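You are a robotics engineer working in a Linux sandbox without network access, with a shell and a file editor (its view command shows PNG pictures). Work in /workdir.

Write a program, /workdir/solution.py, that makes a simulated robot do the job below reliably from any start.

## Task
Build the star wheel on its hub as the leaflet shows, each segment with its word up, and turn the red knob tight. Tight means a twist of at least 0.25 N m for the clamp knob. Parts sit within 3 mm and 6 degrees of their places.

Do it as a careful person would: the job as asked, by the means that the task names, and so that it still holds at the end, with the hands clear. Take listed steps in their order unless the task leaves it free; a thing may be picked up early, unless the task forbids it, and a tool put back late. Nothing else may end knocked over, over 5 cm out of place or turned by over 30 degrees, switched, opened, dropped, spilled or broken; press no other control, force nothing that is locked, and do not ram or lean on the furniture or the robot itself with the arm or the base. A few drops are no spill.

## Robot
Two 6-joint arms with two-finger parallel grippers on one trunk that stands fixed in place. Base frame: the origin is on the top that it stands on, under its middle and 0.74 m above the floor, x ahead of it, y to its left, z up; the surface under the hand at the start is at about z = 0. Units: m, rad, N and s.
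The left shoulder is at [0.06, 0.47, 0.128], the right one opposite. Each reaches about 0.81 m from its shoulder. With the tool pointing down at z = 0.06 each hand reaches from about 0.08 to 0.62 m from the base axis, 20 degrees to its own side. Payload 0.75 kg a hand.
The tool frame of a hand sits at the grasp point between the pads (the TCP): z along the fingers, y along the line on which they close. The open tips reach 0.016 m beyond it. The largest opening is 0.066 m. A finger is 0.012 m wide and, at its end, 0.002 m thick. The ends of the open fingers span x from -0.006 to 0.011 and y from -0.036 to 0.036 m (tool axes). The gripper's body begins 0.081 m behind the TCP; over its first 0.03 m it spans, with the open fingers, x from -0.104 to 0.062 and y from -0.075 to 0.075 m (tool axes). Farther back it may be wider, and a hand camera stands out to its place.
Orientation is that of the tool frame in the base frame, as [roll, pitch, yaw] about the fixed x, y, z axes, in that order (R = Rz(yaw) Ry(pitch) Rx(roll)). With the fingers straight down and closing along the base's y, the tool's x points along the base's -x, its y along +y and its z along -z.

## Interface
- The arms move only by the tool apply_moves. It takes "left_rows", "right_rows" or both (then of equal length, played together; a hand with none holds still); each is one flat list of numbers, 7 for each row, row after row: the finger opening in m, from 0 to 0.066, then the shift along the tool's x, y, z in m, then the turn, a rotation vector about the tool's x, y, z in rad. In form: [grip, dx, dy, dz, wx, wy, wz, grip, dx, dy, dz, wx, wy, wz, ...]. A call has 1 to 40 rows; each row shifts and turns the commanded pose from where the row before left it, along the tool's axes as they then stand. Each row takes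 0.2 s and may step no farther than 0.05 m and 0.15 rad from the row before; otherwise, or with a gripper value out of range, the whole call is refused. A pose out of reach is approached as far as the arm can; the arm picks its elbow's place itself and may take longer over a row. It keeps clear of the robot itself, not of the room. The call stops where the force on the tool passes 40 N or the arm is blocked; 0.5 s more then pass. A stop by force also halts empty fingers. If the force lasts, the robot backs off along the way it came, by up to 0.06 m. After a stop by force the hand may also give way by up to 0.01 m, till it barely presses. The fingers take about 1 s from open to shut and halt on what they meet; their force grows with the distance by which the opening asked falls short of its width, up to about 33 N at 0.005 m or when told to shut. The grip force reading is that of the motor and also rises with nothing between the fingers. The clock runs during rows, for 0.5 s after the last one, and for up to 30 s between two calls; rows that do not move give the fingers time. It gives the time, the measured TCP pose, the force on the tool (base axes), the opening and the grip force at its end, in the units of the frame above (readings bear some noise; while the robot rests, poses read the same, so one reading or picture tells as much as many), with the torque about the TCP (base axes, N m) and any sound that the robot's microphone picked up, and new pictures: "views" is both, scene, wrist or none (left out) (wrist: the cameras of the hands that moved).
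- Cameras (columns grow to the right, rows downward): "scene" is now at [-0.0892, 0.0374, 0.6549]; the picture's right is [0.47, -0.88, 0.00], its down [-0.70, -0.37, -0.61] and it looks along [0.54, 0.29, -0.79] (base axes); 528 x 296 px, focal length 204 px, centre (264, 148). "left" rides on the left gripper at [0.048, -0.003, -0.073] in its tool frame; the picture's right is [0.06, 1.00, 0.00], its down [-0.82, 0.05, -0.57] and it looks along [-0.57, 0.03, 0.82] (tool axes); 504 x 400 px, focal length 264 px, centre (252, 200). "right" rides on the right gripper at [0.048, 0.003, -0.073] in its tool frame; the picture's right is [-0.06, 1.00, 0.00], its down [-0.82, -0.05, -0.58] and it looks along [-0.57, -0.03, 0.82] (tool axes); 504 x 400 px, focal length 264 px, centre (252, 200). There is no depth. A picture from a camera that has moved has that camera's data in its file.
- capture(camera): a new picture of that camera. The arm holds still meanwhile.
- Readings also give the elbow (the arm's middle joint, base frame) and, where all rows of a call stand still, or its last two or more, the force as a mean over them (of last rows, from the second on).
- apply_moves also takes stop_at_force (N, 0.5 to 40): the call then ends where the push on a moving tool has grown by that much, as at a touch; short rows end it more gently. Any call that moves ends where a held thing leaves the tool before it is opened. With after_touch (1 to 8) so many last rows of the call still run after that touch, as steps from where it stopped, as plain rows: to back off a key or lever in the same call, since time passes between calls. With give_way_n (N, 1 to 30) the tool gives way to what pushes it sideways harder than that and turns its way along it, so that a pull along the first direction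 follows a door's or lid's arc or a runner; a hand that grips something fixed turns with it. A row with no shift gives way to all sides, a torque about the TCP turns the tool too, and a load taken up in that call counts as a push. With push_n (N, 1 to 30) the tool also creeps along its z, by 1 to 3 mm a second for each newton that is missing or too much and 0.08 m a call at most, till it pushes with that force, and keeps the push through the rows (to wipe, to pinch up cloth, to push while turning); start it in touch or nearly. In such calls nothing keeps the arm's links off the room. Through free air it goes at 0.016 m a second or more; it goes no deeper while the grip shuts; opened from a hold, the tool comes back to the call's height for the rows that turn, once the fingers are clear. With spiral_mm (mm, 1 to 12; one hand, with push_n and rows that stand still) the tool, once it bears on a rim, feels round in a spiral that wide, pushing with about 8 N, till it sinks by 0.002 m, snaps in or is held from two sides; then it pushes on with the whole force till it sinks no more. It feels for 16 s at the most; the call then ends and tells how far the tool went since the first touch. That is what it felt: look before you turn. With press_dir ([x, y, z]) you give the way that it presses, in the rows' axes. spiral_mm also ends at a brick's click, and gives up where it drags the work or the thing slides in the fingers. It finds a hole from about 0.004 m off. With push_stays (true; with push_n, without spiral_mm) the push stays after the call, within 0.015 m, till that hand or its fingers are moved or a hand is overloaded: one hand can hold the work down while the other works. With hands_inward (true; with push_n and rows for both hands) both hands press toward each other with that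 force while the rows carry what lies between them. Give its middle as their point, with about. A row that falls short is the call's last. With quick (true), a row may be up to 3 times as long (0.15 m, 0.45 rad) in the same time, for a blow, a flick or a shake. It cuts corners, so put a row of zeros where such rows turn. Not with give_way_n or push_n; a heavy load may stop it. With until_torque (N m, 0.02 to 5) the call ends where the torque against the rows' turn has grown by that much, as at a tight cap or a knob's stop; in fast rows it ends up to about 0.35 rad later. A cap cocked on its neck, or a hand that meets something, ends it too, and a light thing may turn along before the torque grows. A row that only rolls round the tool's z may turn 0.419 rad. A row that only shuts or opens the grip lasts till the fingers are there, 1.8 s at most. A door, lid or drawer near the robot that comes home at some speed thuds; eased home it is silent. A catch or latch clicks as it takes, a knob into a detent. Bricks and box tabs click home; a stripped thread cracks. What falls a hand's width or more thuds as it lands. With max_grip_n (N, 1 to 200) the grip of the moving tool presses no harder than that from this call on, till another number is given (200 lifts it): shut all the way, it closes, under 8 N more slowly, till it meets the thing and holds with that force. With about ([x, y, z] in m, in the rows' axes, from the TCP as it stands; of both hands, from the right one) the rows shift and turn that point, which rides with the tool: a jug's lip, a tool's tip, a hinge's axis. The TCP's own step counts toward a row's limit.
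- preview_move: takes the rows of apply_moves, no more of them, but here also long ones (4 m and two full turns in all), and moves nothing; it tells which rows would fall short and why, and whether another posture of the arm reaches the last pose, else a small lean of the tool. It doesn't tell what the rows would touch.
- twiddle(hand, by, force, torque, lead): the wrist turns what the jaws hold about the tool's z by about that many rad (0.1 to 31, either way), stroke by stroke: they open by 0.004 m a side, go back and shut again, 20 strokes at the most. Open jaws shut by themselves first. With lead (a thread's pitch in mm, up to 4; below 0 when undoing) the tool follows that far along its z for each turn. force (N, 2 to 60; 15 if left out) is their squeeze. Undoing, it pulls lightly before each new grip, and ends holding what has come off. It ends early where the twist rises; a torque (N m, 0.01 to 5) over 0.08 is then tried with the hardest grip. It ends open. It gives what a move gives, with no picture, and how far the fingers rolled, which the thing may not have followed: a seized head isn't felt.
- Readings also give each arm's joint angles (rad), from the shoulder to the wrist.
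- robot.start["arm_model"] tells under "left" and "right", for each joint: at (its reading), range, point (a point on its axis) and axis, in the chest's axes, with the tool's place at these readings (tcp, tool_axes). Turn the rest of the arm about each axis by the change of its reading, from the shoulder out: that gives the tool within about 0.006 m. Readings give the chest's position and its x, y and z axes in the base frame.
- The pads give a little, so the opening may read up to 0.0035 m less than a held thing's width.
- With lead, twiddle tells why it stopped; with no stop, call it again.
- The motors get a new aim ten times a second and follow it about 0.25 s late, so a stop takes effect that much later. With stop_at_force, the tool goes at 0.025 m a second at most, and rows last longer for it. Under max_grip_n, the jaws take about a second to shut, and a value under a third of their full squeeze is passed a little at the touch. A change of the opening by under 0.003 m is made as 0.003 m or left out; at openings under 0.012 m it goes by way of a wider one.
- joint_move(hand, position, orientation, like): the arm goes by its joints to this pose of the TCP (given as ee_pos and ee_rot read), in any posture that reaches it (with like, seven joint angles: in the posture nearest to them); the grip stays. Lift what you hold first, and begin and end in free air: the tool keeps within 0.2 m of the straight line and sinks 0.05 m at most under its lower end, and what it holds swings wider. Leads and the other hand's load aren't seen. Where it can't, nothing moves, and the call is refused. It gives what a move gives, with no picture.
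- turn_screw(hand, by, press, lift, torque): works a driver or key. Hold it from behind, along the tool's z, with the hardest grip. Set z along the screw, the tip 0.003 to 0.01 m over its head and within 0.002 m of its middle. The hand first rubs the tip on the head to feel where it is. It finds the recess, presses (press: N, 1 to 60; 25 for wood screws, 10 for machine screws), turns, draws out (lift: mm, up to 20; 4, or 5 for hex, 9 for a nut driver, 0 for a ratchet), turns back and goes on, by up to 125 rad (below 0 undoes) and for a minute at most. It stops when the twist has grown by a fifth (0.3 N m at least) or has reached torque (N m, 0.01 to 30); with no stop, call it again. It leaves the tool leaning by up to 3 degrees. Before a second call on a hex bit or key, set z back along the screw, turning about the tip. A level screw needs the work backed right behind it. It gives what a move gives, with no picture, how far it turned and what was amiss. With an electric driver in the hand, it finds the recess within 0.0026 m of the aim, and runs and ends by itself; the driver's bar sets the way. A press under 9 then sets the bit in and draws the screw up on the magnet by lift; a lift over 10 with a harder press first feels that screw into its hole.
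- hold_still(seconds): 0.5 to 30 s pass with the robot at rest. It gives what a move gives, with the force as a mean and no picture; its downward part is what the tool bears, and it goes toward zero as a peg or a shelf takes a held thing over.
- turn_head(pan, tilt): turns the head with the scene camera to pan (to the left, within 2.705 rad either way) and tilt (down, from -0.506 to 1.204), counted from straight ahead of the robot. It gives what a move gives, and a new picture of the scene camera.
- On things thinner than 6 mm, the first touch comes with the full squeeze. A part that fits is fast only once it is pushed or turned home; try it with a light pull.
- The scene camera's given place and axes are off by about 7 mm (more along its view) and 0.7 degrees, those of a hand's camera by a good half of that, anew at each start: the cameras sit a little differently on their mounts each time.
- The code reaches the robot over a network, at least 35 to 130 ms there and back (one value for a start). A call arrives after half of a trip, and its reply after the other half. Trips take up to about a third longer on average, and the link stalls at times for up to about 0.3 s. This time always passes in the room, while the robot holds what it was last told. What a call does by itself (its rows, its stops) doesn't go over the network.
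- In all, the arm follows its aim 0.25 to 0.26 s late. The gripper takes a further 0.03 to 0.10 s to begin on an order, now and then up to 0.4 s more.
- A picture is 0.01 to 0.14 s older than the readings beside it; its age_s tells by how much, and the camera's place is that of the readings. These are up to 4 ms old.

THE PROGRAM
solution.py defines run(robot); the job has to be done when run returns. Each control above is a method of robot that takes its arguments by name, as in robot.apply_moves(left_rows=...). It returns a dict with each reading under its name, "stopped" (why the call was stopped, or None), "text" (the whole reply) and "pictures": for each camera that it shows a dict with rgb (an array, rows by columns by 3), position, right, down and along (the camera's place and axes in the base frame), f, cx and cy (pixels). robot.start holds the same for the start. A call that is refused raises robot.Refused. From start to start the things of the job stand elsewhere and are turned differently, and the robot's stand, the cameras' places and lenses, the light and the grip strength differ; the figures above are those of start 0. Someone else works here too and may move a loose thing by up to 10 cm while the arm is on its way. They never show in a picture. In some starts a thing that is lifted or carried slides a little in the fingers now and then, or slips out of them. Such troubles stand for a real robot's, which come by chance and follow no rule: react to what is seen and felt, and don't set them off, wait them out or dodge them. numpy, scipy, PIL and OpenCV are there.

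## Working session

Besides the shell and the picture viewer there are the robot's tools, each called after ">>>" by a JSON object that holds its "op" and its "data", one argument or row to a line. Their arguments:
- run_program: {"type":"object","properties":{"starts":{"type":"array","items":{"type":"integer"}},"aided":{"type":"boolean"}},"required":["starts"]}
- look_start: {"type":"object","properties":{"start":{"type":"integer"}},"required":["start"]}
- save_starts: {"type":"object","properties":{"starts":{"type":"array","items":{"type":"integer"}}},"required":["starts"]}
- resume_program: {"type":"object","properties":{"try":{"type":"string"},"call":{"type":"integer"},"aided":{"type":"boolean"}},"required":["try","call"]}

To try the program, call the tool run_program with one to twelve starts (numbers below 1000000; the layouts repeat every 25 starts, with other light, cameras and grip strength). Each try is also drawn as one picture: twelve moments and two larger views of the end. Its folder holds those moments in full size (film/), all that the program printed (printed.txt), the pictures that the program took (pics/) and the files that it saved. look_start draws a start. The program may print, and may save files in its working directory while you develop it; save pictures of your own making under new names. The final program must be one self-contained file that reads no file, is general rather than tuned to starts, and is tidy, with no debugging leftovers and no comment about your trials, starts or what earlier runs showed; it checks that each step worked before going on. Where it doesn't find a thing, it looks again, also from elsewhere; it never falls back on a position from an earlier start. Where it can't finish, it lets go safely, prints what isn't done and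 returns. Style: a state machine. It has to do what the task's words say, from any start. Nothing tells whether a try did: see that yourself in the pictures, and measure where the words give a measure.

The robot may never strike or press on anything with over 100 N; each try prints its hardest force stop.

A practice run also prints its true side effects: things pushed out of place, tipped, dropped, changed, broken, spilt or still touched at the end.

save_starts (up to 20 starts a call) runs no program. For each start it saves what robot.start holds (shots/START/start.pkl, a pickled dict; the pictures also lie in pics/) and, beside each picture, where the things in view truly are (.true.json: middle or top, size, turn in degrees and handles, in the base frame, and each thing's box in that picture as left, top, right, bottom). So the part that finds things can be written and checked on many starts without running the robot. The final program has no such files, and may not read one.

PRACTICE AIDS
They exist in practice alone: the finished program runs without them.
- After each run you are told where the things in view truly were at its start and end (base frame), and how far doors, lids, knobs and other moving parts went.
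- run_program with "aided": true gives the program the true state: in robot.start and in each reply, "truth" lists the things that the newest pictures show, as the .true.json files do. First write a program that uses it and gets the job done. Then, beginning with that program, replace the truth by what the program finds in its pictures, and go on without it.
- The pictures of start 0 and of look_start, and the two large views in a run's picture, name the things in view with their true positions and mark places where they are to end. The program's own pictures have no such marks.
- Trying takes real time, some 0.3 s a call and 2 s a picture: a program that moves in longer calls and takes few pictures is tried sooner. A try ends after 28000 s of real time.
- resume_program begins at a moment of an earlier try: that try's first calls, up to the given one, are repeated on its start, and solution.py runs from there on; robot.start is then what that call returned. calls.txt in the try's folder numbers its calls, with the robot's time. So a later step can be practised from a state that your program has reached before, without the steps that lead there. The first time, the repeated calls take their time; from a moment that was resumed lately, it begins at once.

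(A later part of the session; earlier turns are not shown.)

View /workdir/view/scenes0.png

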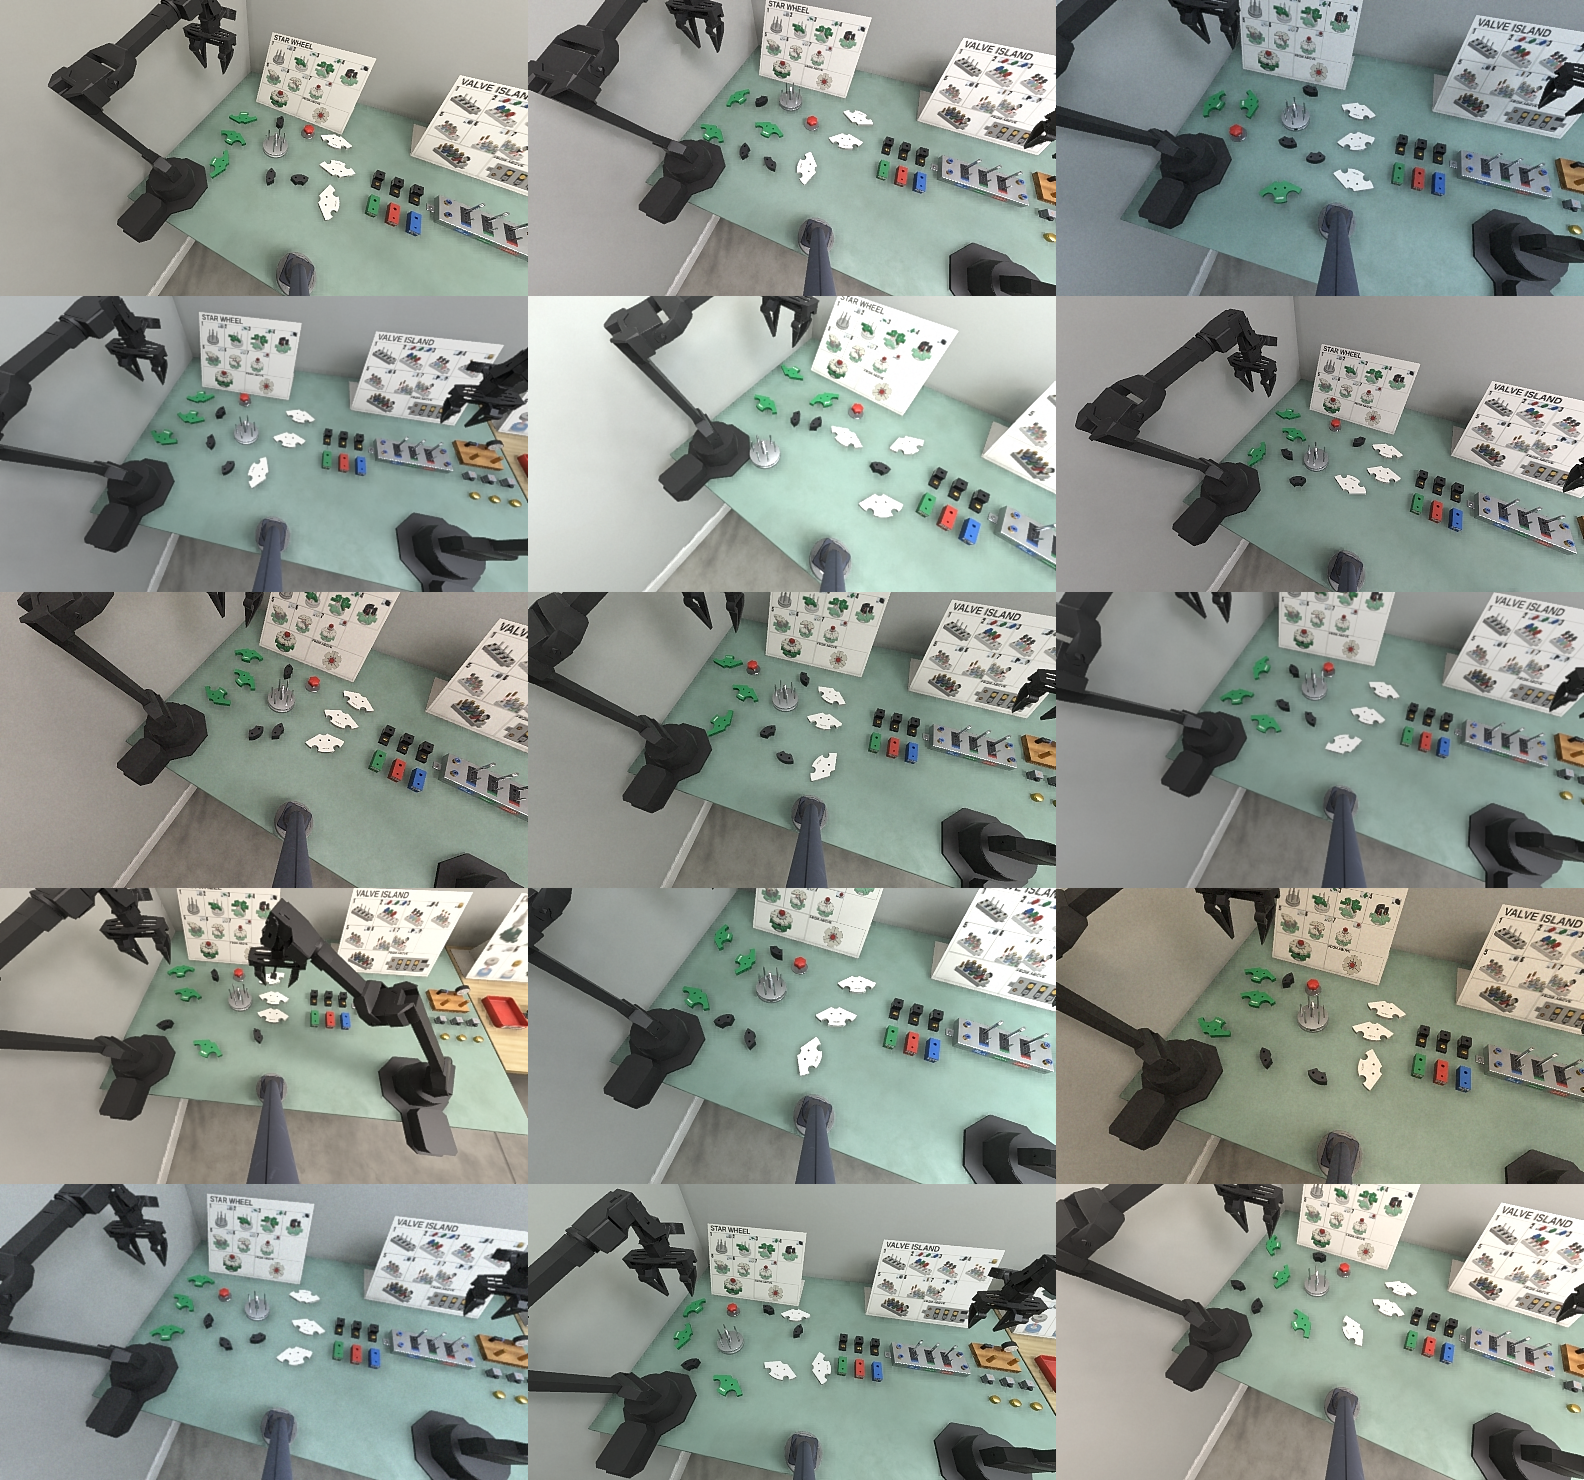

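```bash
cd /workdir; cat > tools/lay2.py <<'E'
import pickle, json, numpy as np, cv2
tiles=[]
for i in range(25):
    s=pickle.load(open(f'shots/{i}/start.pkl','rb'))
    t=json.load(open(f'shots/{i}/pics/000_scene.true.json'))['things']
    im=np.full((330,330,3),255,np.uint8)
    P=lambda x,y:(int((0.62-y)*420),int((0.7-x)*420))
    cv2.circle(im,P(.06,.47),int(.09*420),(0,0,0),1)
    cv2.circle(im,P(.06,.47),int(.55*420),(200,200,200),1)
    cv2.circle(im,P(.06,-.47),int(.55*420),(200,200,200),1)
    cv2.circle(im,P(0,0),8,(0,0,0),1)
    n=0;o=[]
    for x in t:
        c=x['centre'];a=np.radians(x['yaw']);sx,sy=x['size'][:2]
        col={'green':(0,160,0),'white':(200,120,120),'space':(0,0,0),'clamp':(0,0,255),'star ':(255,0,0)}.get(x['name'][:5],(0,200,200))
        pts=[P(c[0]+np.cos(a)*u*sx/2-np.sin(a)*v*sy/2,c[1]+np.sin(a)*u*sx/2+np.cos(a)*v*sy/2) for u,v in[(1,1),(-1,1),(-1,-1),(1,-1)]]
        if 'hub' in x['name'] or 'knob' in x['name']: cv2.circle(im,P(*c[:2]),int(sx/2*420),col,2)
        else: cv2.polylines(im,[np.array(pts)],True,col,2)
        cv2.line(im,P(*c[:2]),P(c[0]+.03*np.cos(a),c[1]+.03*np.sin(a)),col,1)
        if col!=(0,200,200): o.append((x['name'][:5],round(np.hypot(c[0]-.06,c[1]-.47),2),x['tilt']))
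    print(i,len(o),[(a,float(b)) for a,b,c in o], set(c for a,b,c in o))
    cv2.putText(im,str(i),(5,20),0,.6,(0,0,0),2);cv2.rectangle(im,(0,0),(329,329),(0,0,0))
    tiles.append(im)
cv2.imwrite('view/lay.png',np.vstack([np.hstack(tiles[r*5:r*5+5]) for r in range(5)]))
E
python3 tools/lay2.py; python3 -c "
import numpy,scipy,cv2,PIL;print(numpy.__version__,scipy.__version__,cv2.__version__,PIL.__version__)
import importlib
for m in ['matplotlib','numba','sklearn','torch','mujoco','skimage']:
    try: importlib.import_module(m);print(m,'ok')
    except Exception as e: print(m,'no')
"; which gcc g++ cc
```

```text
0 11 [('star ', 0.39), ('green', 0.16), ('space', 0.43), ('white', 0.52), ('green', 0.28), ('space', 0.47), ('white', 0.58), ('green', 0.39), ('space', 0.33), ('white', 0.62), ('clamp', 0.54)] {0}
1 11 [('star ', 0.46), ('green', 0.14), ('space', 0.27), ('white', 0.4), ('green', 0.3), ('space', 0.37), ('white', 0.56), ('green', 0.35), ('space', 0.18), ('white', 0.65), ('clamp', 0.46)] {0}
2 11 [('star ', 0.35), ('green', 0.23), ('space', 0.3), ('white', 0.5), ('green', 0.29), ('space', 0.38), ('white', 0.52), ('green', 0.27), ('space', 0.46), ('white', 0.57), ('clamp', 0.16)] {0}
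3 11 [('star ', 0.41), ('green', 0.21), ('space', 0.3), ('white', 0.41), ('green', 0.33), ('space', 0.28), ('white', 0.56), ('green', 0.45), ('space', 0.4), ('white', 0.65), ('clamp', 0.52)] {0}
4 11 [('star ', 0.16), ('green', 0.25), ('space', 0.53), ('white', 0.54), ('green', 0.44), ('space', 0.29), ('white', 0.44), ('green', 0.46), ('space', 0.35), ('white', 0.64), ('clamp', 0.52)] {0}
5 11 [('star ', 0.33), ('green', 0.17), ('space', 0.25), ('white', 0.44), ('green', 0.33), ('space', 0.24), ('white', 0.57), ('green', 0.43), ('space', 0.54), ('white', 0.63), ('clamp', 0.5)] {0}
6 11 [('star ', 0.38), ('green', 0.2), ('space', 0.34), ('white', 0.5), ('green', 0.32), ('space', 0.27), ('white', 0.57), ('green', 0.43), ('space', 0.47), ('white', 0.65), ('clamp', 0.52)] {0}
7 11 [('star ', 0.41), ('green', 0.17), ('space', 0.31), ('white', 0.49), ('green', 0.32), ('space', 0.36), ('white', 0.51), ('green', 0.43), ('space', 0.53), ('white', 0.58), ('clamp', 0.44)] {0}
8 11 [('star ', 0.4), ('green', 0.18), ('space', 0.26), ('white', 0.44), ('green', 0.18), ('space', 0.34), ('white', 0.54), ('green', 0.35), ('space', 0.39), ('white', 0.64), ('clamp', 0.5)] {0}
9 12 [('star ', 0.43), ('green', 0.23), ('space', 0.42), ('white', 0.51), ('green', 0.32), ('space', 0.15), ('white', 0.55), ('green', 0.44), ('space', 0.46), ('white', 0.61), ('clamp', 0.52), ('green', 0.66)] {0}
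10 11 [('star ', 0.35), ('green', 0.16), ('space', 0.25), ('white', 0.42), ('green', 0.37), ('space', 0.17), ('white', 0.51), ('green', 0.44), ('space', 0.46), ('white', 0.62), ('clamp', 0.49)] {0}
11 11 [('star ', 0.41), ('green', 0.16), ('space', 0.23), ('white', 0.52), ('green', 0.32), ('space', 0.38), ('white', 0.56), ('green', 0.42), ('space', 0.44), ('white', 0.64), ('clamp', 0.48)] {0}
12 11 [('star ', 0.45), ('green', 0.16), ('space', 0.28), ('white', 0.51), ('green', 0.31), ('space', 0.4), ('white', 0.59), ('green', 0.44), ('space', 0.27), ('white', 0.65), ('clamp', 0.41)] {0}
13 11 [('star ', 0.29), ('green', 0.26), ('space', 0.53), ('white', 0.39), ('green', 0.21), ('space', 0.14), ('white', 0.54), ('green', 0.42), ('space', 0.51), ('white', 0.58), ('clamp', 0.43)] {0}
14 11 [('star ', 0.4), ('green', 0.28), ('space', 0.16), ('white', 0.46), ('green', 0.33), ('space', 0.21), ('white', 0.61), ('green', 0.47), ('space', 0.5), ('white', 0.7), ('clamp', 0.54)] {0}
15 12 [('star ', 0.44), ('green', 0.23), ('space', 0.28), ('white', 0.4), ('green', 0.34), ('space', 0.32), ('white', 0.53), ('green', 0.45), ('space', 0.5), ('white', 0.62), ('clamp', 0.55), ('green', 0.66)] {0}
16 11 [('star ', 0.39), ('green', 0.17), ('space', 0.53), ('white', 0.5), ('green', 0.32), ('space', 0.41), ('white', 0.56), ('green', 0.43), ('space', 0.22), ('white', 0.6), ('clamp', 0.34)] {0}
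17 11 [('star ', 0.43), ('green', 0.22), ('space', 0.29), ('white', 0.43), ('green', 0.33), ('space', 0.25), ('white', 0.55), ('green', 0.45), ('space', 0.22), ('white', 0.66), ('clamp', 0.51)] {0}
18 12 [('star ', 0.45), ('green', 0.17), ('space', 0.34), ('white', 0.45), ('green', 0.3), ('space', 0.17), ('white', 0.56), ('green', 0.4), ('space', 0.41), ('white', 0.65), ('clamp', 0.37), ('green', 0.66)] {0}
19 11 [('star ', 0.4), ('green', 0.17), ('space', 0.33), ('white', 0.45), ('green', 0.32), ('space', 0.39), ('white', 0.54), ('green', 0.42), ('space', 0.46), ('white', 0.59), ('clamp', 0.52)] {0}
20 11 [('star ', 0.41), ('green', 0.15), ('space', 0.49), ('white', 0.44), ('green', 0.31), ('space', 0.21), ('white', 0.52), ('green', 0.4), ('space', 0.44), ('white', 0.62), ('clamp', 0.54)] {0}
21 11 [('star ', 0.4), ('green', 0.16), ('space', 0.27), ('white', 0.46), ('green', 0.29), ('space', 0.36), ('white', 0.56), ('green', 0.41), ('space', 0.49), ('white', 0.7), ('clamp', 0.45)] {0}
22 11 [('star ', 0.5), ('green', 0.25), ('space', 0.34), ('white', 0.46), ('green', 0.2), ('space', 0.29), ('white', 0.61), ('green', 0.5), ('space', 0.4), ('white', 0.63), ('clamp', 0.41)] {0}
23 11 [('star ', 0.4), ('green', 0.19), ('space', 0.21), ('white', 0.39), ('green', 0.32), ('space', 0.24), ('white', 0.55), ('green', 0.44), ('space', 0.55), ('white', 0.61), ('clamp', 0.35)] {0}
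24 12 [('star ', 0.41), ('green', 0.2), ('space', 0.39), ('white', 0.35), ('green', 0.34), ('space', 0.25), ('white', 0.57), ('green', 0.43), ('space', 0.5), ('white', 0.71), ('clamp', 0.57), ('green', 0.66)] {0}
2.3.5 1.16.1 4.12.0 12.3.0
matplotlib no
numba no
sklearn no
torch no
mujoco ok
skimage nowhich: no gcc in (/usr/local/sbin:/usr/local/bin:/usr/sbin:/usr/bin:/sbin:/bin)
which: no g++ in (/usr/local/sbin:/usr/local/bin:/usr/sbin:/usr/bin:/sbin:/bin)
which: no cc in (/usr/local/sbin:/usr/local/bin:/usr/sbin:/usr/bin:/sbin:/bin)
```

View /workdir/view/lay.png

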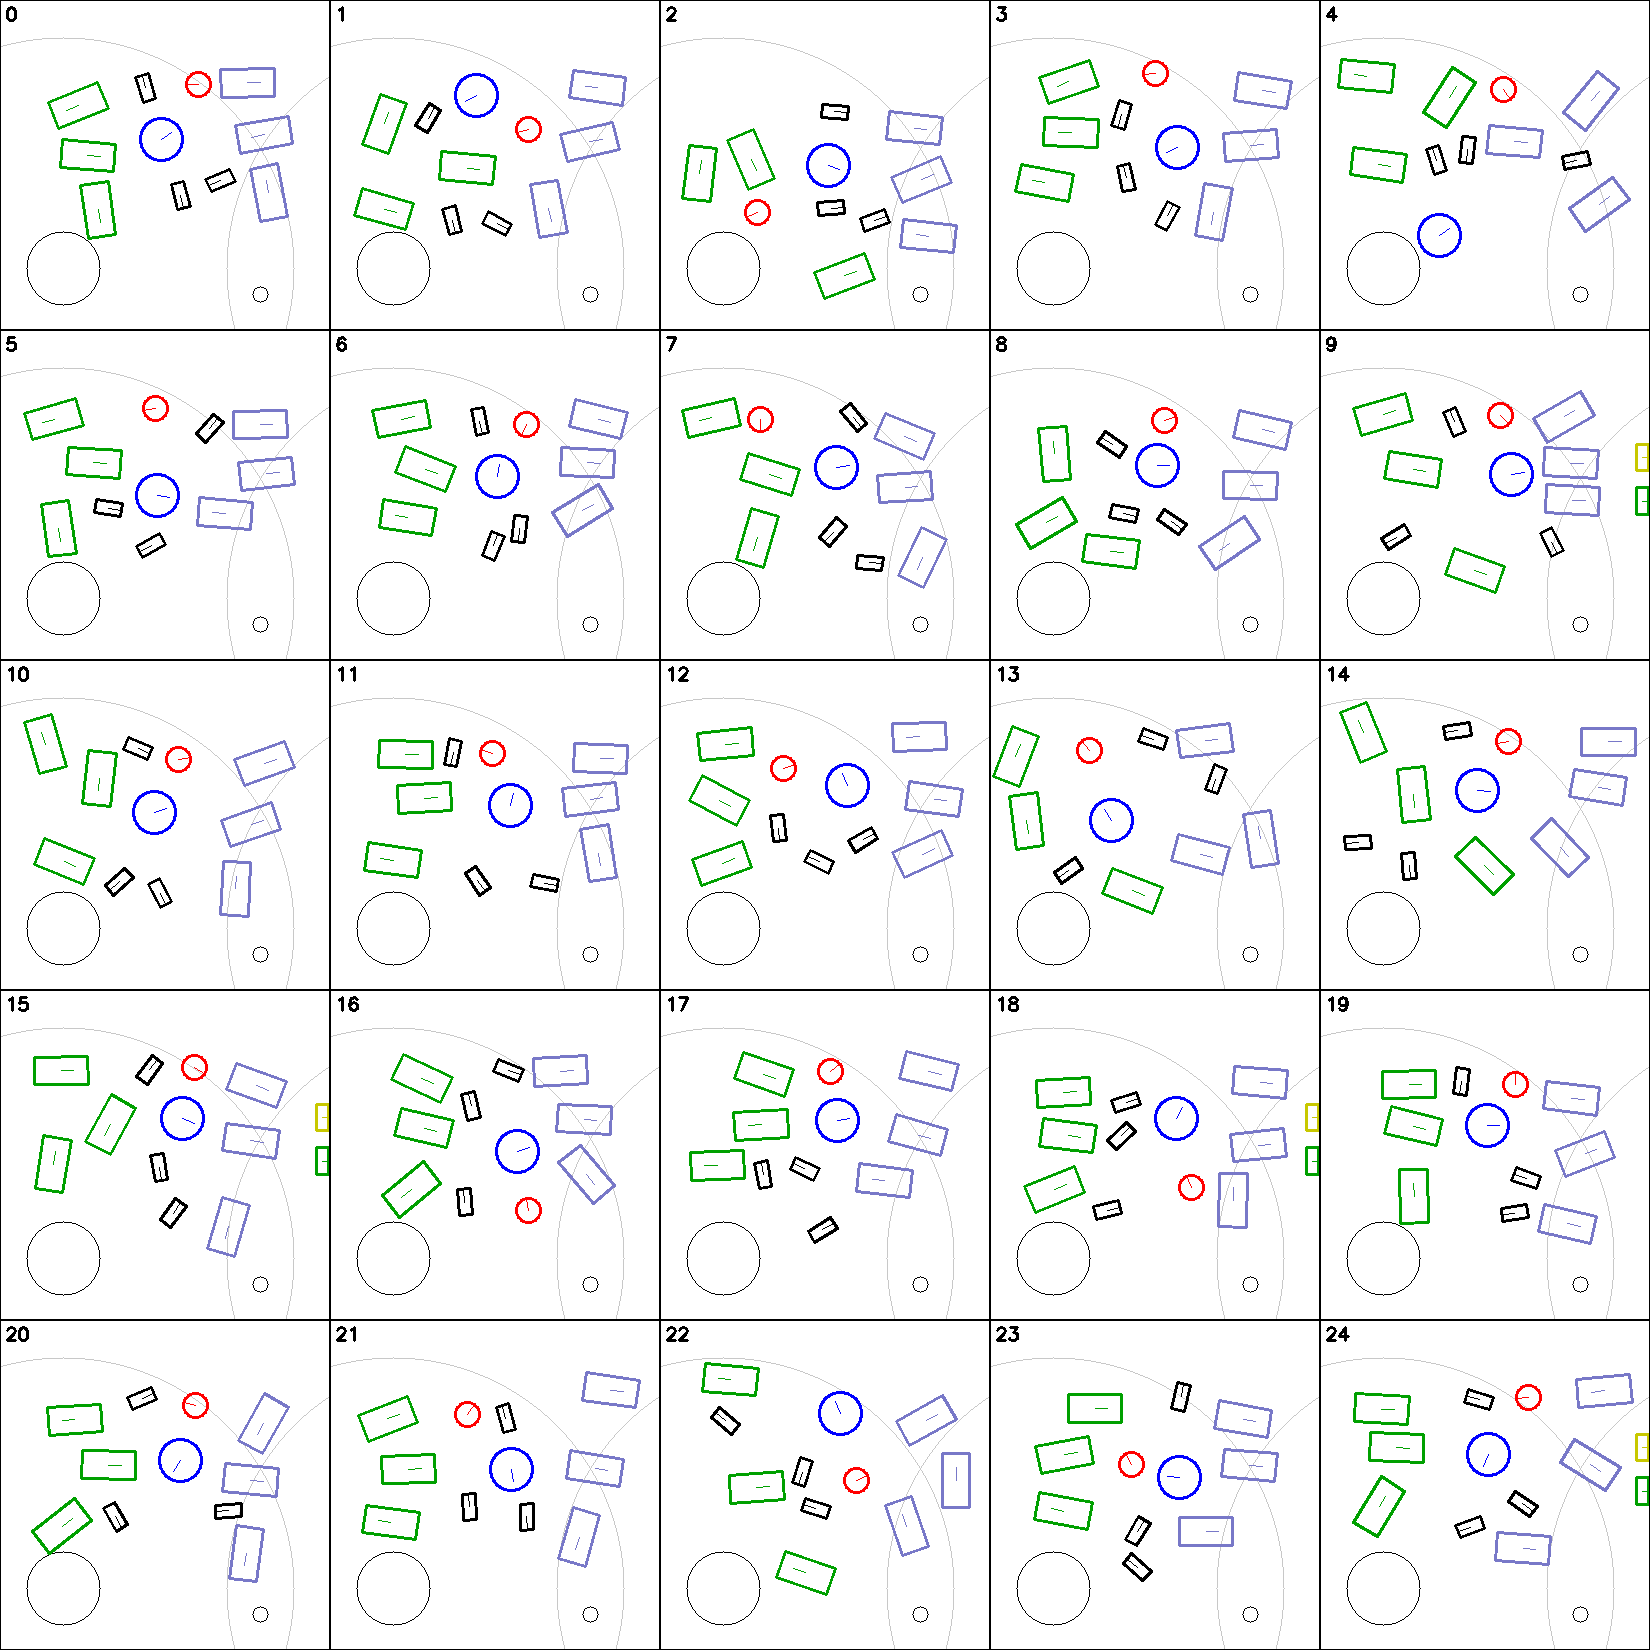

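```bash
cd /workdir; mkdir -p exp; cat > exp/lib0.py <<'E'
import numpy as np, pickle, time
from scipy.spatial.transform import Rotation as Rot
np.set_printoptions(precision=4, suppress=True, linewidth=200)
DOWN = np.diag([-1.0, 1.0, -1.0])
def Rz(a): return Rot.from_rotvec([0,0,a]).as_matrix()
def Ry(a): return Rot.from_rotvec([0,a,0]).as_matrix()
def Rx(a): return Rot.from_rotvec([a,0,0]).as_matrix()
class Arm:
    def __init__(s, robot, side='left'):
        s.r=robot; s.side=side; s.log=[]; s.take(robot.start,'start'); s.grip=0.066
    def take(s, rep, tag=''):
        s.rep=rep
        if s.side+'_ee_pos' in rep:
            s.p=np.array(rep[s.side+'_ee_pos']); s.R=Rot.from_euler('xyz',rep[s.side+'_ee_rot']).as_matrix()
        s.log.append((tag,rep))
        return rep
    def show(s,tag=''):
        r=s.rep;k=s.side
        print(tag,'t',r.get('clock'),'p',r.get(k+'_ee_pos'),'rot',r.get(k+'_ee_rot'),'F',r.get(k+'_force'),'T',r.get(k+'_ft_torque'),'w',r.get(k+'_width'),r.get(k+'_grip_force'),'q',r.get(k+'_joint angles'),'STOP' ,r.get('stopped'))
    def rows(s,p0,R0,p,R,step=0.04,ang=0.12,grip=None):
        g=s.grip if grip is None else grip
        rv=Rot.from_matrix(R0.T@R).as_rotvec()
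        n=int(max(1,np.ceil(np.linalg.norm(p-p0)/step),np.ceil(np.linalg.norm(rv)/ang)))
        out=[];Rc=R0
        for i in range(n):
            out+= [g,*(Rc.T@(p-p0)/n),*(rv/n)]
            Rc=Rc@Rot.from_rotvec(rv/n).as_matrix()
        return [float(x) for x in out]
    def go(s,p,R,tag='',views='none',step=0.04,ang=0.12,**kw):
        p=np.array(p,float)
        rows=s.rows(s.p,s.R,p,R,step,ang)
        if views!='none': kw['views']=views
        rep=s.r.apply_moves(**{s.side+'_rows':rows},**kw)
        s.take(rep,tag)
        print('   want',p,'err',s.p-p,'roterr',Rot.from_matrix(s.R@R.T).as_rotvec())
        s.show(tag)
        return rep
    def save(s): pickle.dump(s.log,open('log.pkl','wb'))
E
cat > exp/e1.py <<'E'
def run(robot):
    a=Arm(robot)
    print([k for k in dir(robot) if not k.startswith('_')])
    R=Ry(-0.55)@DOWN
    for y,z in [(0.40,0.24),(0.30,0.24),(0.2,0.24),(0.2,0.16),(0.3,0.16),(0.4,0.16)]:
        a.go([0.52 if z>0.2 else 0.5,y,z],R,'leaf',views='wrist')
    print(a.rep['text'])
    a.go([0.4,0.3,0.25],DOWN,'up',views='both')
    a.go([0.4,0.3,0.25],DOWN,'again')
    a.go([0.4,0.3,0.25],DOWN,'again')
    a.take(robot.apply_moves(left_rows=[0.066,0,0,0,0,0,0]));a.show('zero')
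    a.take(robot.apply_moves(left_rows=[0.066,0,0,0,0,0,0]));a.show('zero')
    for p in [(0.37,0.235,0.15),(0.36,0.41,0.10),(0.41,0.0,0.10),(0.27,0.13,0.12)]:
        a.go([p[0],p[1],0.2],DOWN,'over')
        a.go(p,Ry(0.2)@DOWN,'look',views='wrist')
        a.go([p[0],p[1],0.2],DOWN,'over')
    a.save()
E
cat exp/lib0.py exp/e1.py > solution.py
```

```text
(no output)
```

>>> {"op": "run_program", "data": {
  "starts": [0],
  "aided": true
}}

```text
start 0: the program ran to its end; ended at 27 s after 23 calls; force stops 0; side effects: none; picture: runs/004_start0/film.png
truly, at the start (base frame, m): star wheel hub middle [0.367, 0.235, 0.046], turned -53.0 degrees; green star segment middle [0.2, 0.386, 0.007], turned -172.0 degrees; spacer block middle [0.27, 0.095, 0.014], turned 113.0 degrees; white star segment middle [0.241, -0.02, 0.006], turned 11.0 degrees; green star segment middle [0.329, 0.411, 0.007], turned -95.0 degrees; spacer block middle [0.491, 0.273, 0.014], turned 17.0 degrees; white star segment middle [0.379, -0.009, 0.006], turned 100.0 degrees; green star segment middle [0.449, 0.434, 0.007], turned 112.0 degrees; spacer block middle [0.234, 0.19, 0.014], turned -166.0 degrees; white star segment middle [0.503, 0.03, 0.006], turned -89.0 degrees; clamp knob middle [0.498, 0.147, 0.018], turned 88.0 degrees; solenoid coil middle [0.396, -0.268, 0.015], turned -90.0 degrees; valve island leaflet middle [0.666, -0.452, 0.133], turned -90.0 degrees; blue valve middle [0.292, -0.268, 0.013], turned -90.0 degrees; fittings block middle [0.432, -0.698, 0.01], turned -90.0 degrees; pressure gauge middle [0.46, -0.733, 0.039], turned -90.0 degrees
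truly, at the end (base frame, m): star wheel hub middle [0.367, 0.235, 0.046], turned -53.0 degrees; green star segment middle [0.2, 0.386, 0.007], turned -172.0 degrees; spacer block middle [0.27, 0.095, 0.014], turned 113.0 degrees; white star segment middle [0.241, -0.02, 0.006], turned 11.0 degrees; green star segment middle [0.329, 0.411, 0.007], turned -95.0 degrees; spacer block middle [0.491, 0.273, 0.014], turned 17.0 degrees; white star segment middle [0.379, -0.009, 0.006], turned 100.0 degrees; green star segment middle [0.449, 0.434, 0.007], turned 112.0 degrees; spacer block middle [0.234, 0.19, 0.014], turned -166.0 degrees; white star segment middle [0.503, 0.03, 0.006], turned -89.0 degrees; clamp knob middle [0.498, 0.147, 0.018], turned 88.0 degrees; solenoid coil middle [0.396, -0.268, 0.015], turned -90.0 degrees; valve island leaflet middle [0.666, -0.452, 0.133], turned -90.0 degrees; blue valve middle [0.292, -0.268, 0.013], turned -90.0 degrees; fittings block middle [0.432, -0.698, 0.01], turned -90.0 degrees; pressure gauge middle [0.46, -0.733, 0.039], turned -90.0 degrees
0.03, 0.05, -0.05] w 0.0659 0.0 q [0.634, 0.112, 0.0, 1.55, 0.01, 1.499, 0.63] STOP None
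   want [0.36 0.41 0.2 ] err [-0.0014 -0.003   0.0054] roterr [-0.0066 -0.004   0.0016]
over t 16.9 p [0.3586, 0.407, 0.2054] rot [-3.135, 0.004, -3.14] F [2.4, -0.5, 1.5] T [0.03, -0.06, 0.05] w 0.0659 0.0 q [0.204, -0.178, 0.0, 1.845, 0.007, 1.471, 0.204] STOP None
   want [0.36 0.41 0.1 ] err [ 0.0008 -0.0006  0.0078] roterr [-0.0016 -0.018  -0.0053]
look t 18.1 p [0.3608, 0.4094, 0.1078] rot [-3.14, -0.182, 3.136] F [0.9, -0.3, 0.9] T [0.02, 0.02, 0.01] w 0.0659 0.1 q [0.178, 0.028, 0.0, 1.962, 0.033, 1.332, 0.162] STOP None
   want [0.36 0.41 0.2 ] err [-0.0023  0.0035 -0.0135] roterr [-0.0017  0.037   0.0056]
over t 19.3 p [0.3577, 0.4135, 0.1865] rot [-3.14, -0.037, -3.136] F [-0.4, 0.6, -2.2] T [-0.03, -0.07, -0.01] w 0.0659 0.0 q [0.182, -0.15, 0.0, 1.88, 0.009, 1.449, 0.187] STOP None
   want [0.41 0.   0.2 ] err [-0.0051  0.0535 -0.0007] roterr [ 0.0155 -0.016  -0.0055]
over t 22.0 p [0.4049, 0.0535, 0.1993] rot [3.126, 0.016, 3.136] F [-2.1, 2.5, -0.1] T [-0.05, -0.01, -0.07] w 0.0659 0.0 q [0.887, 0.878, 0.0, 0.264, -0.023, 2.004, 0.871] STOP None
   want [0.41 0.   0.1 ] err [-0.0047  0.0501  0.0909] roterr [ 0.0149 -0.202  -0.0081]
look t 22.8 p [0.4053, 0.0501, 0.1909] rot [3.126, 0.002, 3.135] F [-1.9, 0.3, -0.7] T [-0.01, -0.05, -0.04] w 0.0659 0.0 q [0.887, 0.909, 0.0, 0.23, -0.012, 2.014, 0.874] STOP None
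   want [0.41 0.   0.2 ] err [-0.0048  0.05   -0.0091] roterr [ 0.0156 -0.002  -0.0036]
over t 23.5 p [0.4052, 0.05, 0.1909] rot [3.126, 0.002, 3.138] F [-1.1, 1.8, 0.3] T [0.02, 0.01, -0.02] w 0.0659 0.0 q [0.887, 0.908, 0.0, 0.234, -0.01, 2.011, 0.878] STOP None
   want [0.27 0.13 0.2 ] err [ 0.0017 -0.0016 -0.0042] roterr [ 0.0086 -0.004  -0.0016]
over t 25.3 p [0.2717, 0.1284, 0.1958] rot [3.133, 0.004, 3.14] F [2.6, -2.1, 0.9] T [0.02, 0.03, -0.06] w 0.0659 0.1 q [1.019, 0.15, 0.0, 1.489, -0.007, 1.51, 1.018] STOP None
   want [0.27 0.13 0.12] err [-0.0033 -0.0021  0.0098] roterr [-0.0242 -0.015   0.0031]
look t 26.2 p [0.2667, 0.1279, 0.1298] rot [-3.117, -0.185, 3.14] F [0.3, -1.7, 1.7] T [0.04, -0.01, 0.04] w 0.0659 0.0 q [0.946, 0.232, 0.0, 1.609, 0.168, 1.393, 0.908] STOP None
   want [0.27 0.13 0.2 ] err [ 0.0018  0.0026 -0.0151] roterr [0.0266 0.031  0.0012]
over t 27.2 p [0.2718, 0.1326, 0.1849] rot [3.115, -0.031, -3.14] F [-0.2, 0.5, -1.2] T [-0.04, 0.03, -0.01] w 0.0659 0.2 q [1.004, 0.164, 0.0, 1.506, 0.014, 1.51, 1.002] STOP None
```

```bash
cd /workdir; ls -R runs/004_start0 | head -70; head -c 7000 runs/004_start0/printed.txt; cat runs/004_start0/calls.txt
```

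```text
runs/004_start0:
calls.txt
film
film.png
log.pkl
pics
printed.txt
solution.py

runs/004_start0/film:
00_0s.png
01_5s.png
02_5s.png
03_9s.png
04_9s.png
05_14s.png
06_14s.png
07_22s.png
08_22s.png
09_27s.png
10_27s.png
11_27s.png

runs/004_start0/pics:
000_left.json
000_left.png
000_right.json
000_right.png
000_scene.json
000_scene.png
001_left.json
001_left.png
002_left.json
002_left.png
003_left.json
003_left.png
004_left.json
004_left.png
006_left.json
006_left.png
007_left.json
007_left.png
008_left.json
008_left.png
008_scene.json
008_scene.png
014_left.json
014_left.png
018_left.json
018_left.png
022_left.json
022_left.png
025_left.json
025_left.png
['Refused', 'start']
   want [0.52 0.4  0.24] err [0.0013 0.0024 0.0031] roterr [-0.0014 -0.      0.0028]
leaf t 1.7 p [0.5213, 0.4024, 0.2431] rot [-3.14, 0.55, -3.138] F [1.2, -0.4, 2.0] T [-0.01, 0.04, -0.01] w 0.0659 0.1 q [0.187, 0.014, 0.0, 1.604, -0.115, 0.986, 0.227] STOP None
   want [0.52 0.3  0.24] err [-0.0021 -0.001  -0.0068] roterr [ 0.0057  0.007  -0.0092]
leaf t 2.9 p [0.5179, 0.299, 0.2332] rot [3.135, 0.543, 3.129] F [-2.1, 1.5, -1.8] T [0.01, 0.01, -0.02] w 0.0659 0.0 q [0.449, 0.117, 0.0, 1.503, -0.264, 1.04, 0.517] STOP None
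   want [0.52 0.2  0.24] err [ 0.0017  0.0011 -0.0018] roterr [ 0.0048  0.004  -0.0007]
leaf t 4.0 p [0.5217, 0.2011, 0.2382] rot [3.136, 0.546, 3.138] F [-2.4, 2.9, -0.6] T [0.03, -0.01, -0.08] w 0.0659 0.2 q [0.646, 0.312, 0.0, 1.213, -0.347, 1.189, 0.703] STOP None
   want [0.5  0.2  0.16] err [ 0.0052 -0.0002 -0.0044] roterr [0.0133 0.004  0.0097]
leaf t 5.2 p [0.5052, 0.1998, 0.1556] rot [3.126, 0.546, -3.14] F [4.0, -2.3, -0.2] T [-0.01, 0.03, -0.02] w 0.0659 0.0 q [0.675, 0.302, 0.0, 1.506, -0.428, 0.946, 0.866] STOP None
   want [0.5  0.3  0.16] err [-0.0021 -0.0046  0.0016] roterr [-0.0047 -0.005   0.0037]
leaf t 6.4 p [0.4979, 0.2954, 0.1616] rot [-3.136, 0.555, -3.135] F [4.0, -1.6, 0.0] T [0.03, 0.02, 0.05] w 0.0659 0.0 q [0.482, 0.099, 0.0, 1.773, -0.347, 0.796, 0.672] STOP None
   want [0.5  0.4  0.16] err [ 0.0008  0.     -0.0004] roterr [-0.0133 -0.     -0.0036]
leaf t 7.6 p [0.5008, 0.4, 0.1596] rot [-3.126, 0.55, -3.137] F [3.3, -1.1, -0.2] T [0.0, 0.04, 0.03] w 0.0659 0.1 q [0.197, 0.0, 0.0, 1.904, -0.141, 0.7, 0.283] STOP None
clock: 7.6
left_ee_pos: [0.5008, 0.4, 0.1596]
left_ee_rot: [-3.126, 0.55, -3.137]
left_force: [3.3, -1.1, -0.2]
left_ft_torque: [0.0, 0.04, 0.03]
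left_width: 0.0659
left_grip_force: 0.1
left_joint angles: [0.197, 0.0, 0.0, 1.904, -0.141, 0.7, 0.283]
left_elbow: [0.1181, 0.458, 0.4281]
right_ee_pos: [0.3949, -0.4697, 0.202]
right_ee_rot: [3.141, -0.019, -3.135]
right_force: [-1.0, 0.3, 0.6]
right_ft_torque: [0.03, -0.01, 0.0]
right_width: 0.0659
right_grip_force: 0.1
right_joint angles: [0.002, -0.065, 0.0, 1.733, 0.0, 1.492, -0.007]
right_elbow: [0.0998, -0.4701, 0.4311]
left joints allow a turn about the tool's z of: [3.316, -2.793]
chest position: [-0.0001, 0.0, 0.1279]
chest axes: [[1.0, 0.0, 0.0], [0.0, 1.0, 0.0], [0.0, 0.0, 1.0]]
head pan, tilt: [0.487, 0.909]
   want [0.4  0.3  0.25] err [-0.0036  0.0044  0.0018] roterr [ 0.0036 -0.014  -0.0016]
up t 9.2 p [0.3964, 0.3044, 0.2518] rot [3.138, 0.014, 3.14] F [-3.3, 1.4, -1.4] T [-0.02, -0.05, -0.05] w 0.0659 0.1 q [0.463, 0.049, 0.0, 1.433, -0.01, 1.649, 0.459] STOP None
   want [0.4  0.3  0.25] err [-0.0005  0.0001  0.0002] roterr [ 0.0004  0.003  -0.0016]
again t 10.0 p [0.3995, 0.3001, 0.2502] rot [-3.142, -0.003, 3.14] F [-2.9, 1.7, -1.3] T [-0.02, -0.05, -0.01] w 0.0659 0.1 q [0.463, 0.073, 0.0, 1.407, 0.002, 1.663, 0.461] STOP None
   want [0.4  0.3  0.25] err [-0.0003 -0.0006  0.0002] roterr [-0.0016  0.005  -0.0016]
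again t 10.7 p [0.3997, 0.2994, 0.2502] rot [-3.14, -0.005, 3.14] F [-2.3, 1.5, -2.6] T [0.0, -0.08, 0.0] w 0.0659 0.0 q [0.463, 0.077, 0.0, 1.403, 0.005, 1.667, 0.461] STOP None
zero t 11.5 p [0.3997, 0.2993, 0.2502] rot [-3.14, -0.005, 3.14] F [-3.9, 1.7, -1.3] T [0.07, -0.05, 0.0] w 0.0659 0.0 q [0.463, 0.077, 0.0, 1.403, 0.005, 1.667, 0.461] STOP None
zero t 12.3 p [0.3998, 0.2993, 0.2503] rot [-3.14, -0.005, 3.14] F [-2.9, 2.5, -1.1] T [0.05, -0.05, -0.03] w 0.0659 0.0 q [0.463, 0.077, 0.0, 1.401, 0.005, 1.667, 0.461] STOP None
   want [0.37  0.235 0.2  ] err [ 0.0002 -0.0036  0.0044] roterr [-0.0066 -0.011   0.0006]
over t 13.4 p [0.3702, 0.2314, 0.2044] rot [-3.135, 0.011, -3.141] F [0.6, -0.3, 1.9] T [-0.02, 0.08, -0.03] w 0.0659 0.1 q [0.656, 0.101, 0.0, 1.524, -0.002, 1.504, 0.654] STOP None
   want [0.37  0.235 0.15 ] err [ 0.0021 -0.0008 -0.0025] roterr [ 0.0084 -0.006   0.0019]
look t 14.4 p [0.3721, 0.2342, 0.1475] rot [3.133, -0.194, -3.138] F [-2.0, 0.6, -0.9] T [-0.02, -0.05, 0.02] w 0.0659 0.0 q [0.595, 0.241, 0.0, 1.536, 0.103, 1.531, 0.585] STOP None
   want [0.37  0.235 0.2  ] err [ 0.0013  0.0039 -0.0071] roterr [ 0.0016  0.019  -0.0004]
over t 15.4 p [0.3713, 0.2389, 0.1929] rot [3.14, -0.019, -3.142] F [1.9, -2.0, 1.3] T [-0.03, 0.05, -0.05] w 0.0659 0.0 q [0.634, 0.112, 0.0, 1.55, 0.01, 1.499, 0.63] STOP None
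   want [0.36 0.41 0.2 ] err [-0.0014 -0.003   0.0054] roterr [-0.0066 -0.004   0.0016]
over t 16.9 p [0.3586, 0.407, 0.2054] rot [-3.135, 0.004, -3.14] F [2.4, -0.5, 1.5] T [0.03, -0.06, 0.05] w 0.0659 0.0 q [0.204, -0.178, 0.0, 1.845, 0.007, 1.471, 0.204] STOP None
   want [0.36 0.41 0.1 ] err [ 0.0008 -0.0006  0.0078] roterr [-0.0016 -0.018  -0.0053]
look t 18.1 p [0.3608, 0.4094, 0.1078] rot [-3.14, -0.182, 3.136] F [0.9, -0.3, 0.9] T [0.02, 0.02, 0.01] w 0.0659 0.1 q [0.178, 0.028, 0.0, 1.962, 0.033, 1.332, 0.162] STOP None
   want [0.36 0.41 0.2 ] err [-0.0023  0.0035 -0.0135] roterr [-0.0017  0.037   0.0056]
over t 19.3 p [0.3577, 0.4135, 0.1865] rot [-3.14, -0.037, -3.136] F [-0.4, 0.6, -2.2] T [-0.03, -0.07, -0.01] w 0.0659 0.0 q [0.182, -0.15, 0.0, 1.88, 0.009, 1.449, 0.187] STOP None
   want [0.41 0.   0.2 ] err [-0.0051  0.0535 -0.0007] roterr [ 0.0155 -0.016  -0.0055]
over t 22.0 p [0.4049, 0.0535, 0.1993] rot [3.126, 0.016, 3.136] F [-2.1, 2.5, -0.1] T [-0.05, -0.01, -0.07] w 0.0659 0.0 q [0.887, 0.878, 0.0, 0.264, -0.023, 2.004, 0.871] STOP None
   want [0.41 0.   0.1 ] err [-0.0047  0.0501  0.0909] roterr [ 0.0149 -0.202  -0.0081]
look t 22.8 p [0.4053, 0.0501, 0.1909] rot [3.126, 0.002, 3.135] F [-1.9, 0.3, -0.7] T [-0.01, -0.05, -0.04] w 0.0659 0.0 q [0.887, 0.909, 0.0, 0.23, -0.012, 2.014, 0.874] STOP None
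   want [0.41 0.   0.2 ] err [-0.0048  0.05   -0.0091] roterr [ 0.0156 -0.002  -0.0036]
over t 23.5 p [0.4052, 0.05, 0.1909] rot [3.126, 0.002, 3.138] F [-1.1, 1.8, 0.3] T [0.02, 0.01, -0.02] w 0.0659 0.0 q [0.887, 0.908, 0.0, 0.234, -0.01, 2.011, 0.878] STOP None
   want [0.27 0.13 0.2 ] err [ 0.0017 -0.0016 -0.0042] roterr [ 0.0086 -0.004  -0.0016]
over t 25.3 p [0.2717, 0.1284, 0.1958] rot [3.133, 0.004, 3.14] F [2.6, -2.1, 0.9] T [0.02, 0.03, -0.06] w 0.0659 0.1 q [1.019, 0.15, 0.0, 1.489, -0.007, 1.51, 1.018] STOP None
   want [0.27 0.13 0.12] err [-0.0033 -0.0021  0.0098] roterr [-0.0242 -0.015   0.0031]
look t 26.2 p [0.2667, 0.1279, 0.1298] rot [-3.117, -0.185, 3.14] F [0.3, -1.7, 1.7] T [0.04, -0.01, 0.04] w 0.0659 0.0 q [0.946, 0.232, 0.0, 1.609, 0.168, 1.393, 0.908] STOP None
   want [0.27 0.13 0.2 ] err [ 0.0018  0.0026 -0.0151] roterr [0.0266 0.031  0.0012]
over t 27.2 p [0.2718, 0.1326, 0.1849] rot [3.115, -0.031, -3.14] F [-0.2, 0.5, -1.2] T [-0.04, 0.03, -0.01] w 0.0659 0.2 q [1.004, 0.164, 0.0, 1.506, 0.014, 1.51, 1.002] STOP None
1 1.7 s apply_moves
2 2.9 s apply_moves
3 4.0 s apply_moves
4 5.2 s apply_moves
5 6.4 s apply_moves
6 7.6 s apply_moves
7 9.2 s apply_moves
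8 10.0 s apply_moves
9 10.7 s apply_moves
10 11.5 s apply_moves
11 12.3 s apply_moves
12 13.4 s apply_moves
13 14.4 s apply_moves
14 15.4 s apply_moves
15 16.9 s apply_moves
16 18.1 s apply_moves
17 19.3 s apply_moves
18 22.0 s apply_moves
19 22.8 s apply_moves
20 23.5 s apply_moves
21 25.3 s apply_moves
22 26.2 s apply_moves
23 27.2 s apply_moves
```

View /workdir/runs/004_start0/film.png

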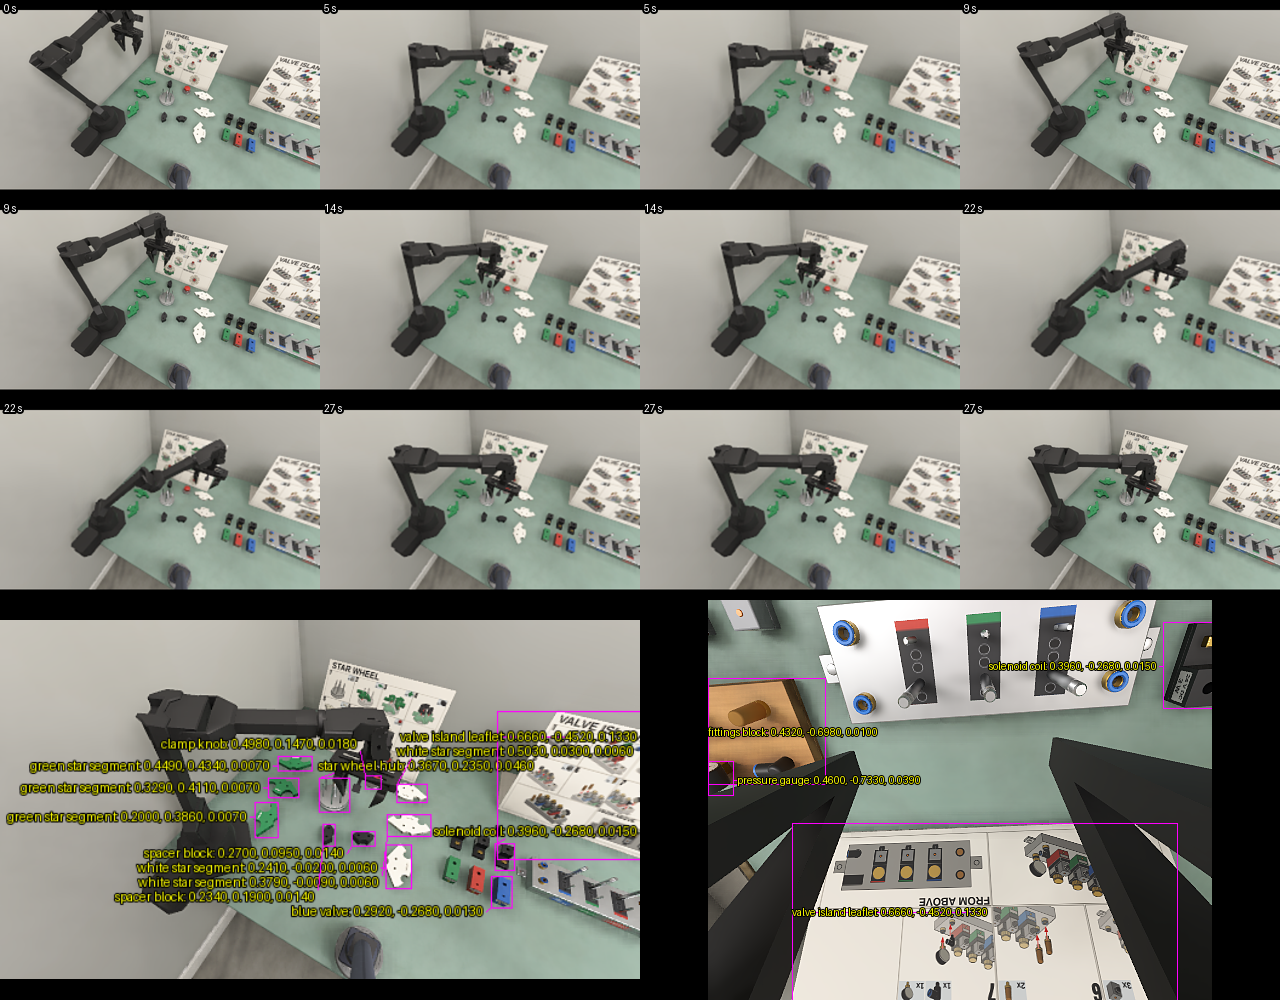

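```bash
cd /workdir; python3 -c "
from PIL import Image
import numpy as np
d='runs/004_start0/pics/'
ims=[np.array(Image.open(d+f'{i:03d}_left.png').convert('RGB').rotate(180)) for i in [1,2,3,7,6,4]]
Image.fromarray(np.vstack([np.hstack(ims[:3]),np.hstack(ims[3:])])).save('view/a.png')
ims=[np.array(Image.open(d+f'{i:03d}_left.png').convert('RGB').rotate(180)) for i in [8,14,18,25]]
Image.fromarray(np.vstack([np.hstack(ims[:2]),np.hstack(ims[2:])])).resize((1512,1200),Image.BICUBIC).save('view/b.png')
"
```

```text
(no output)
```

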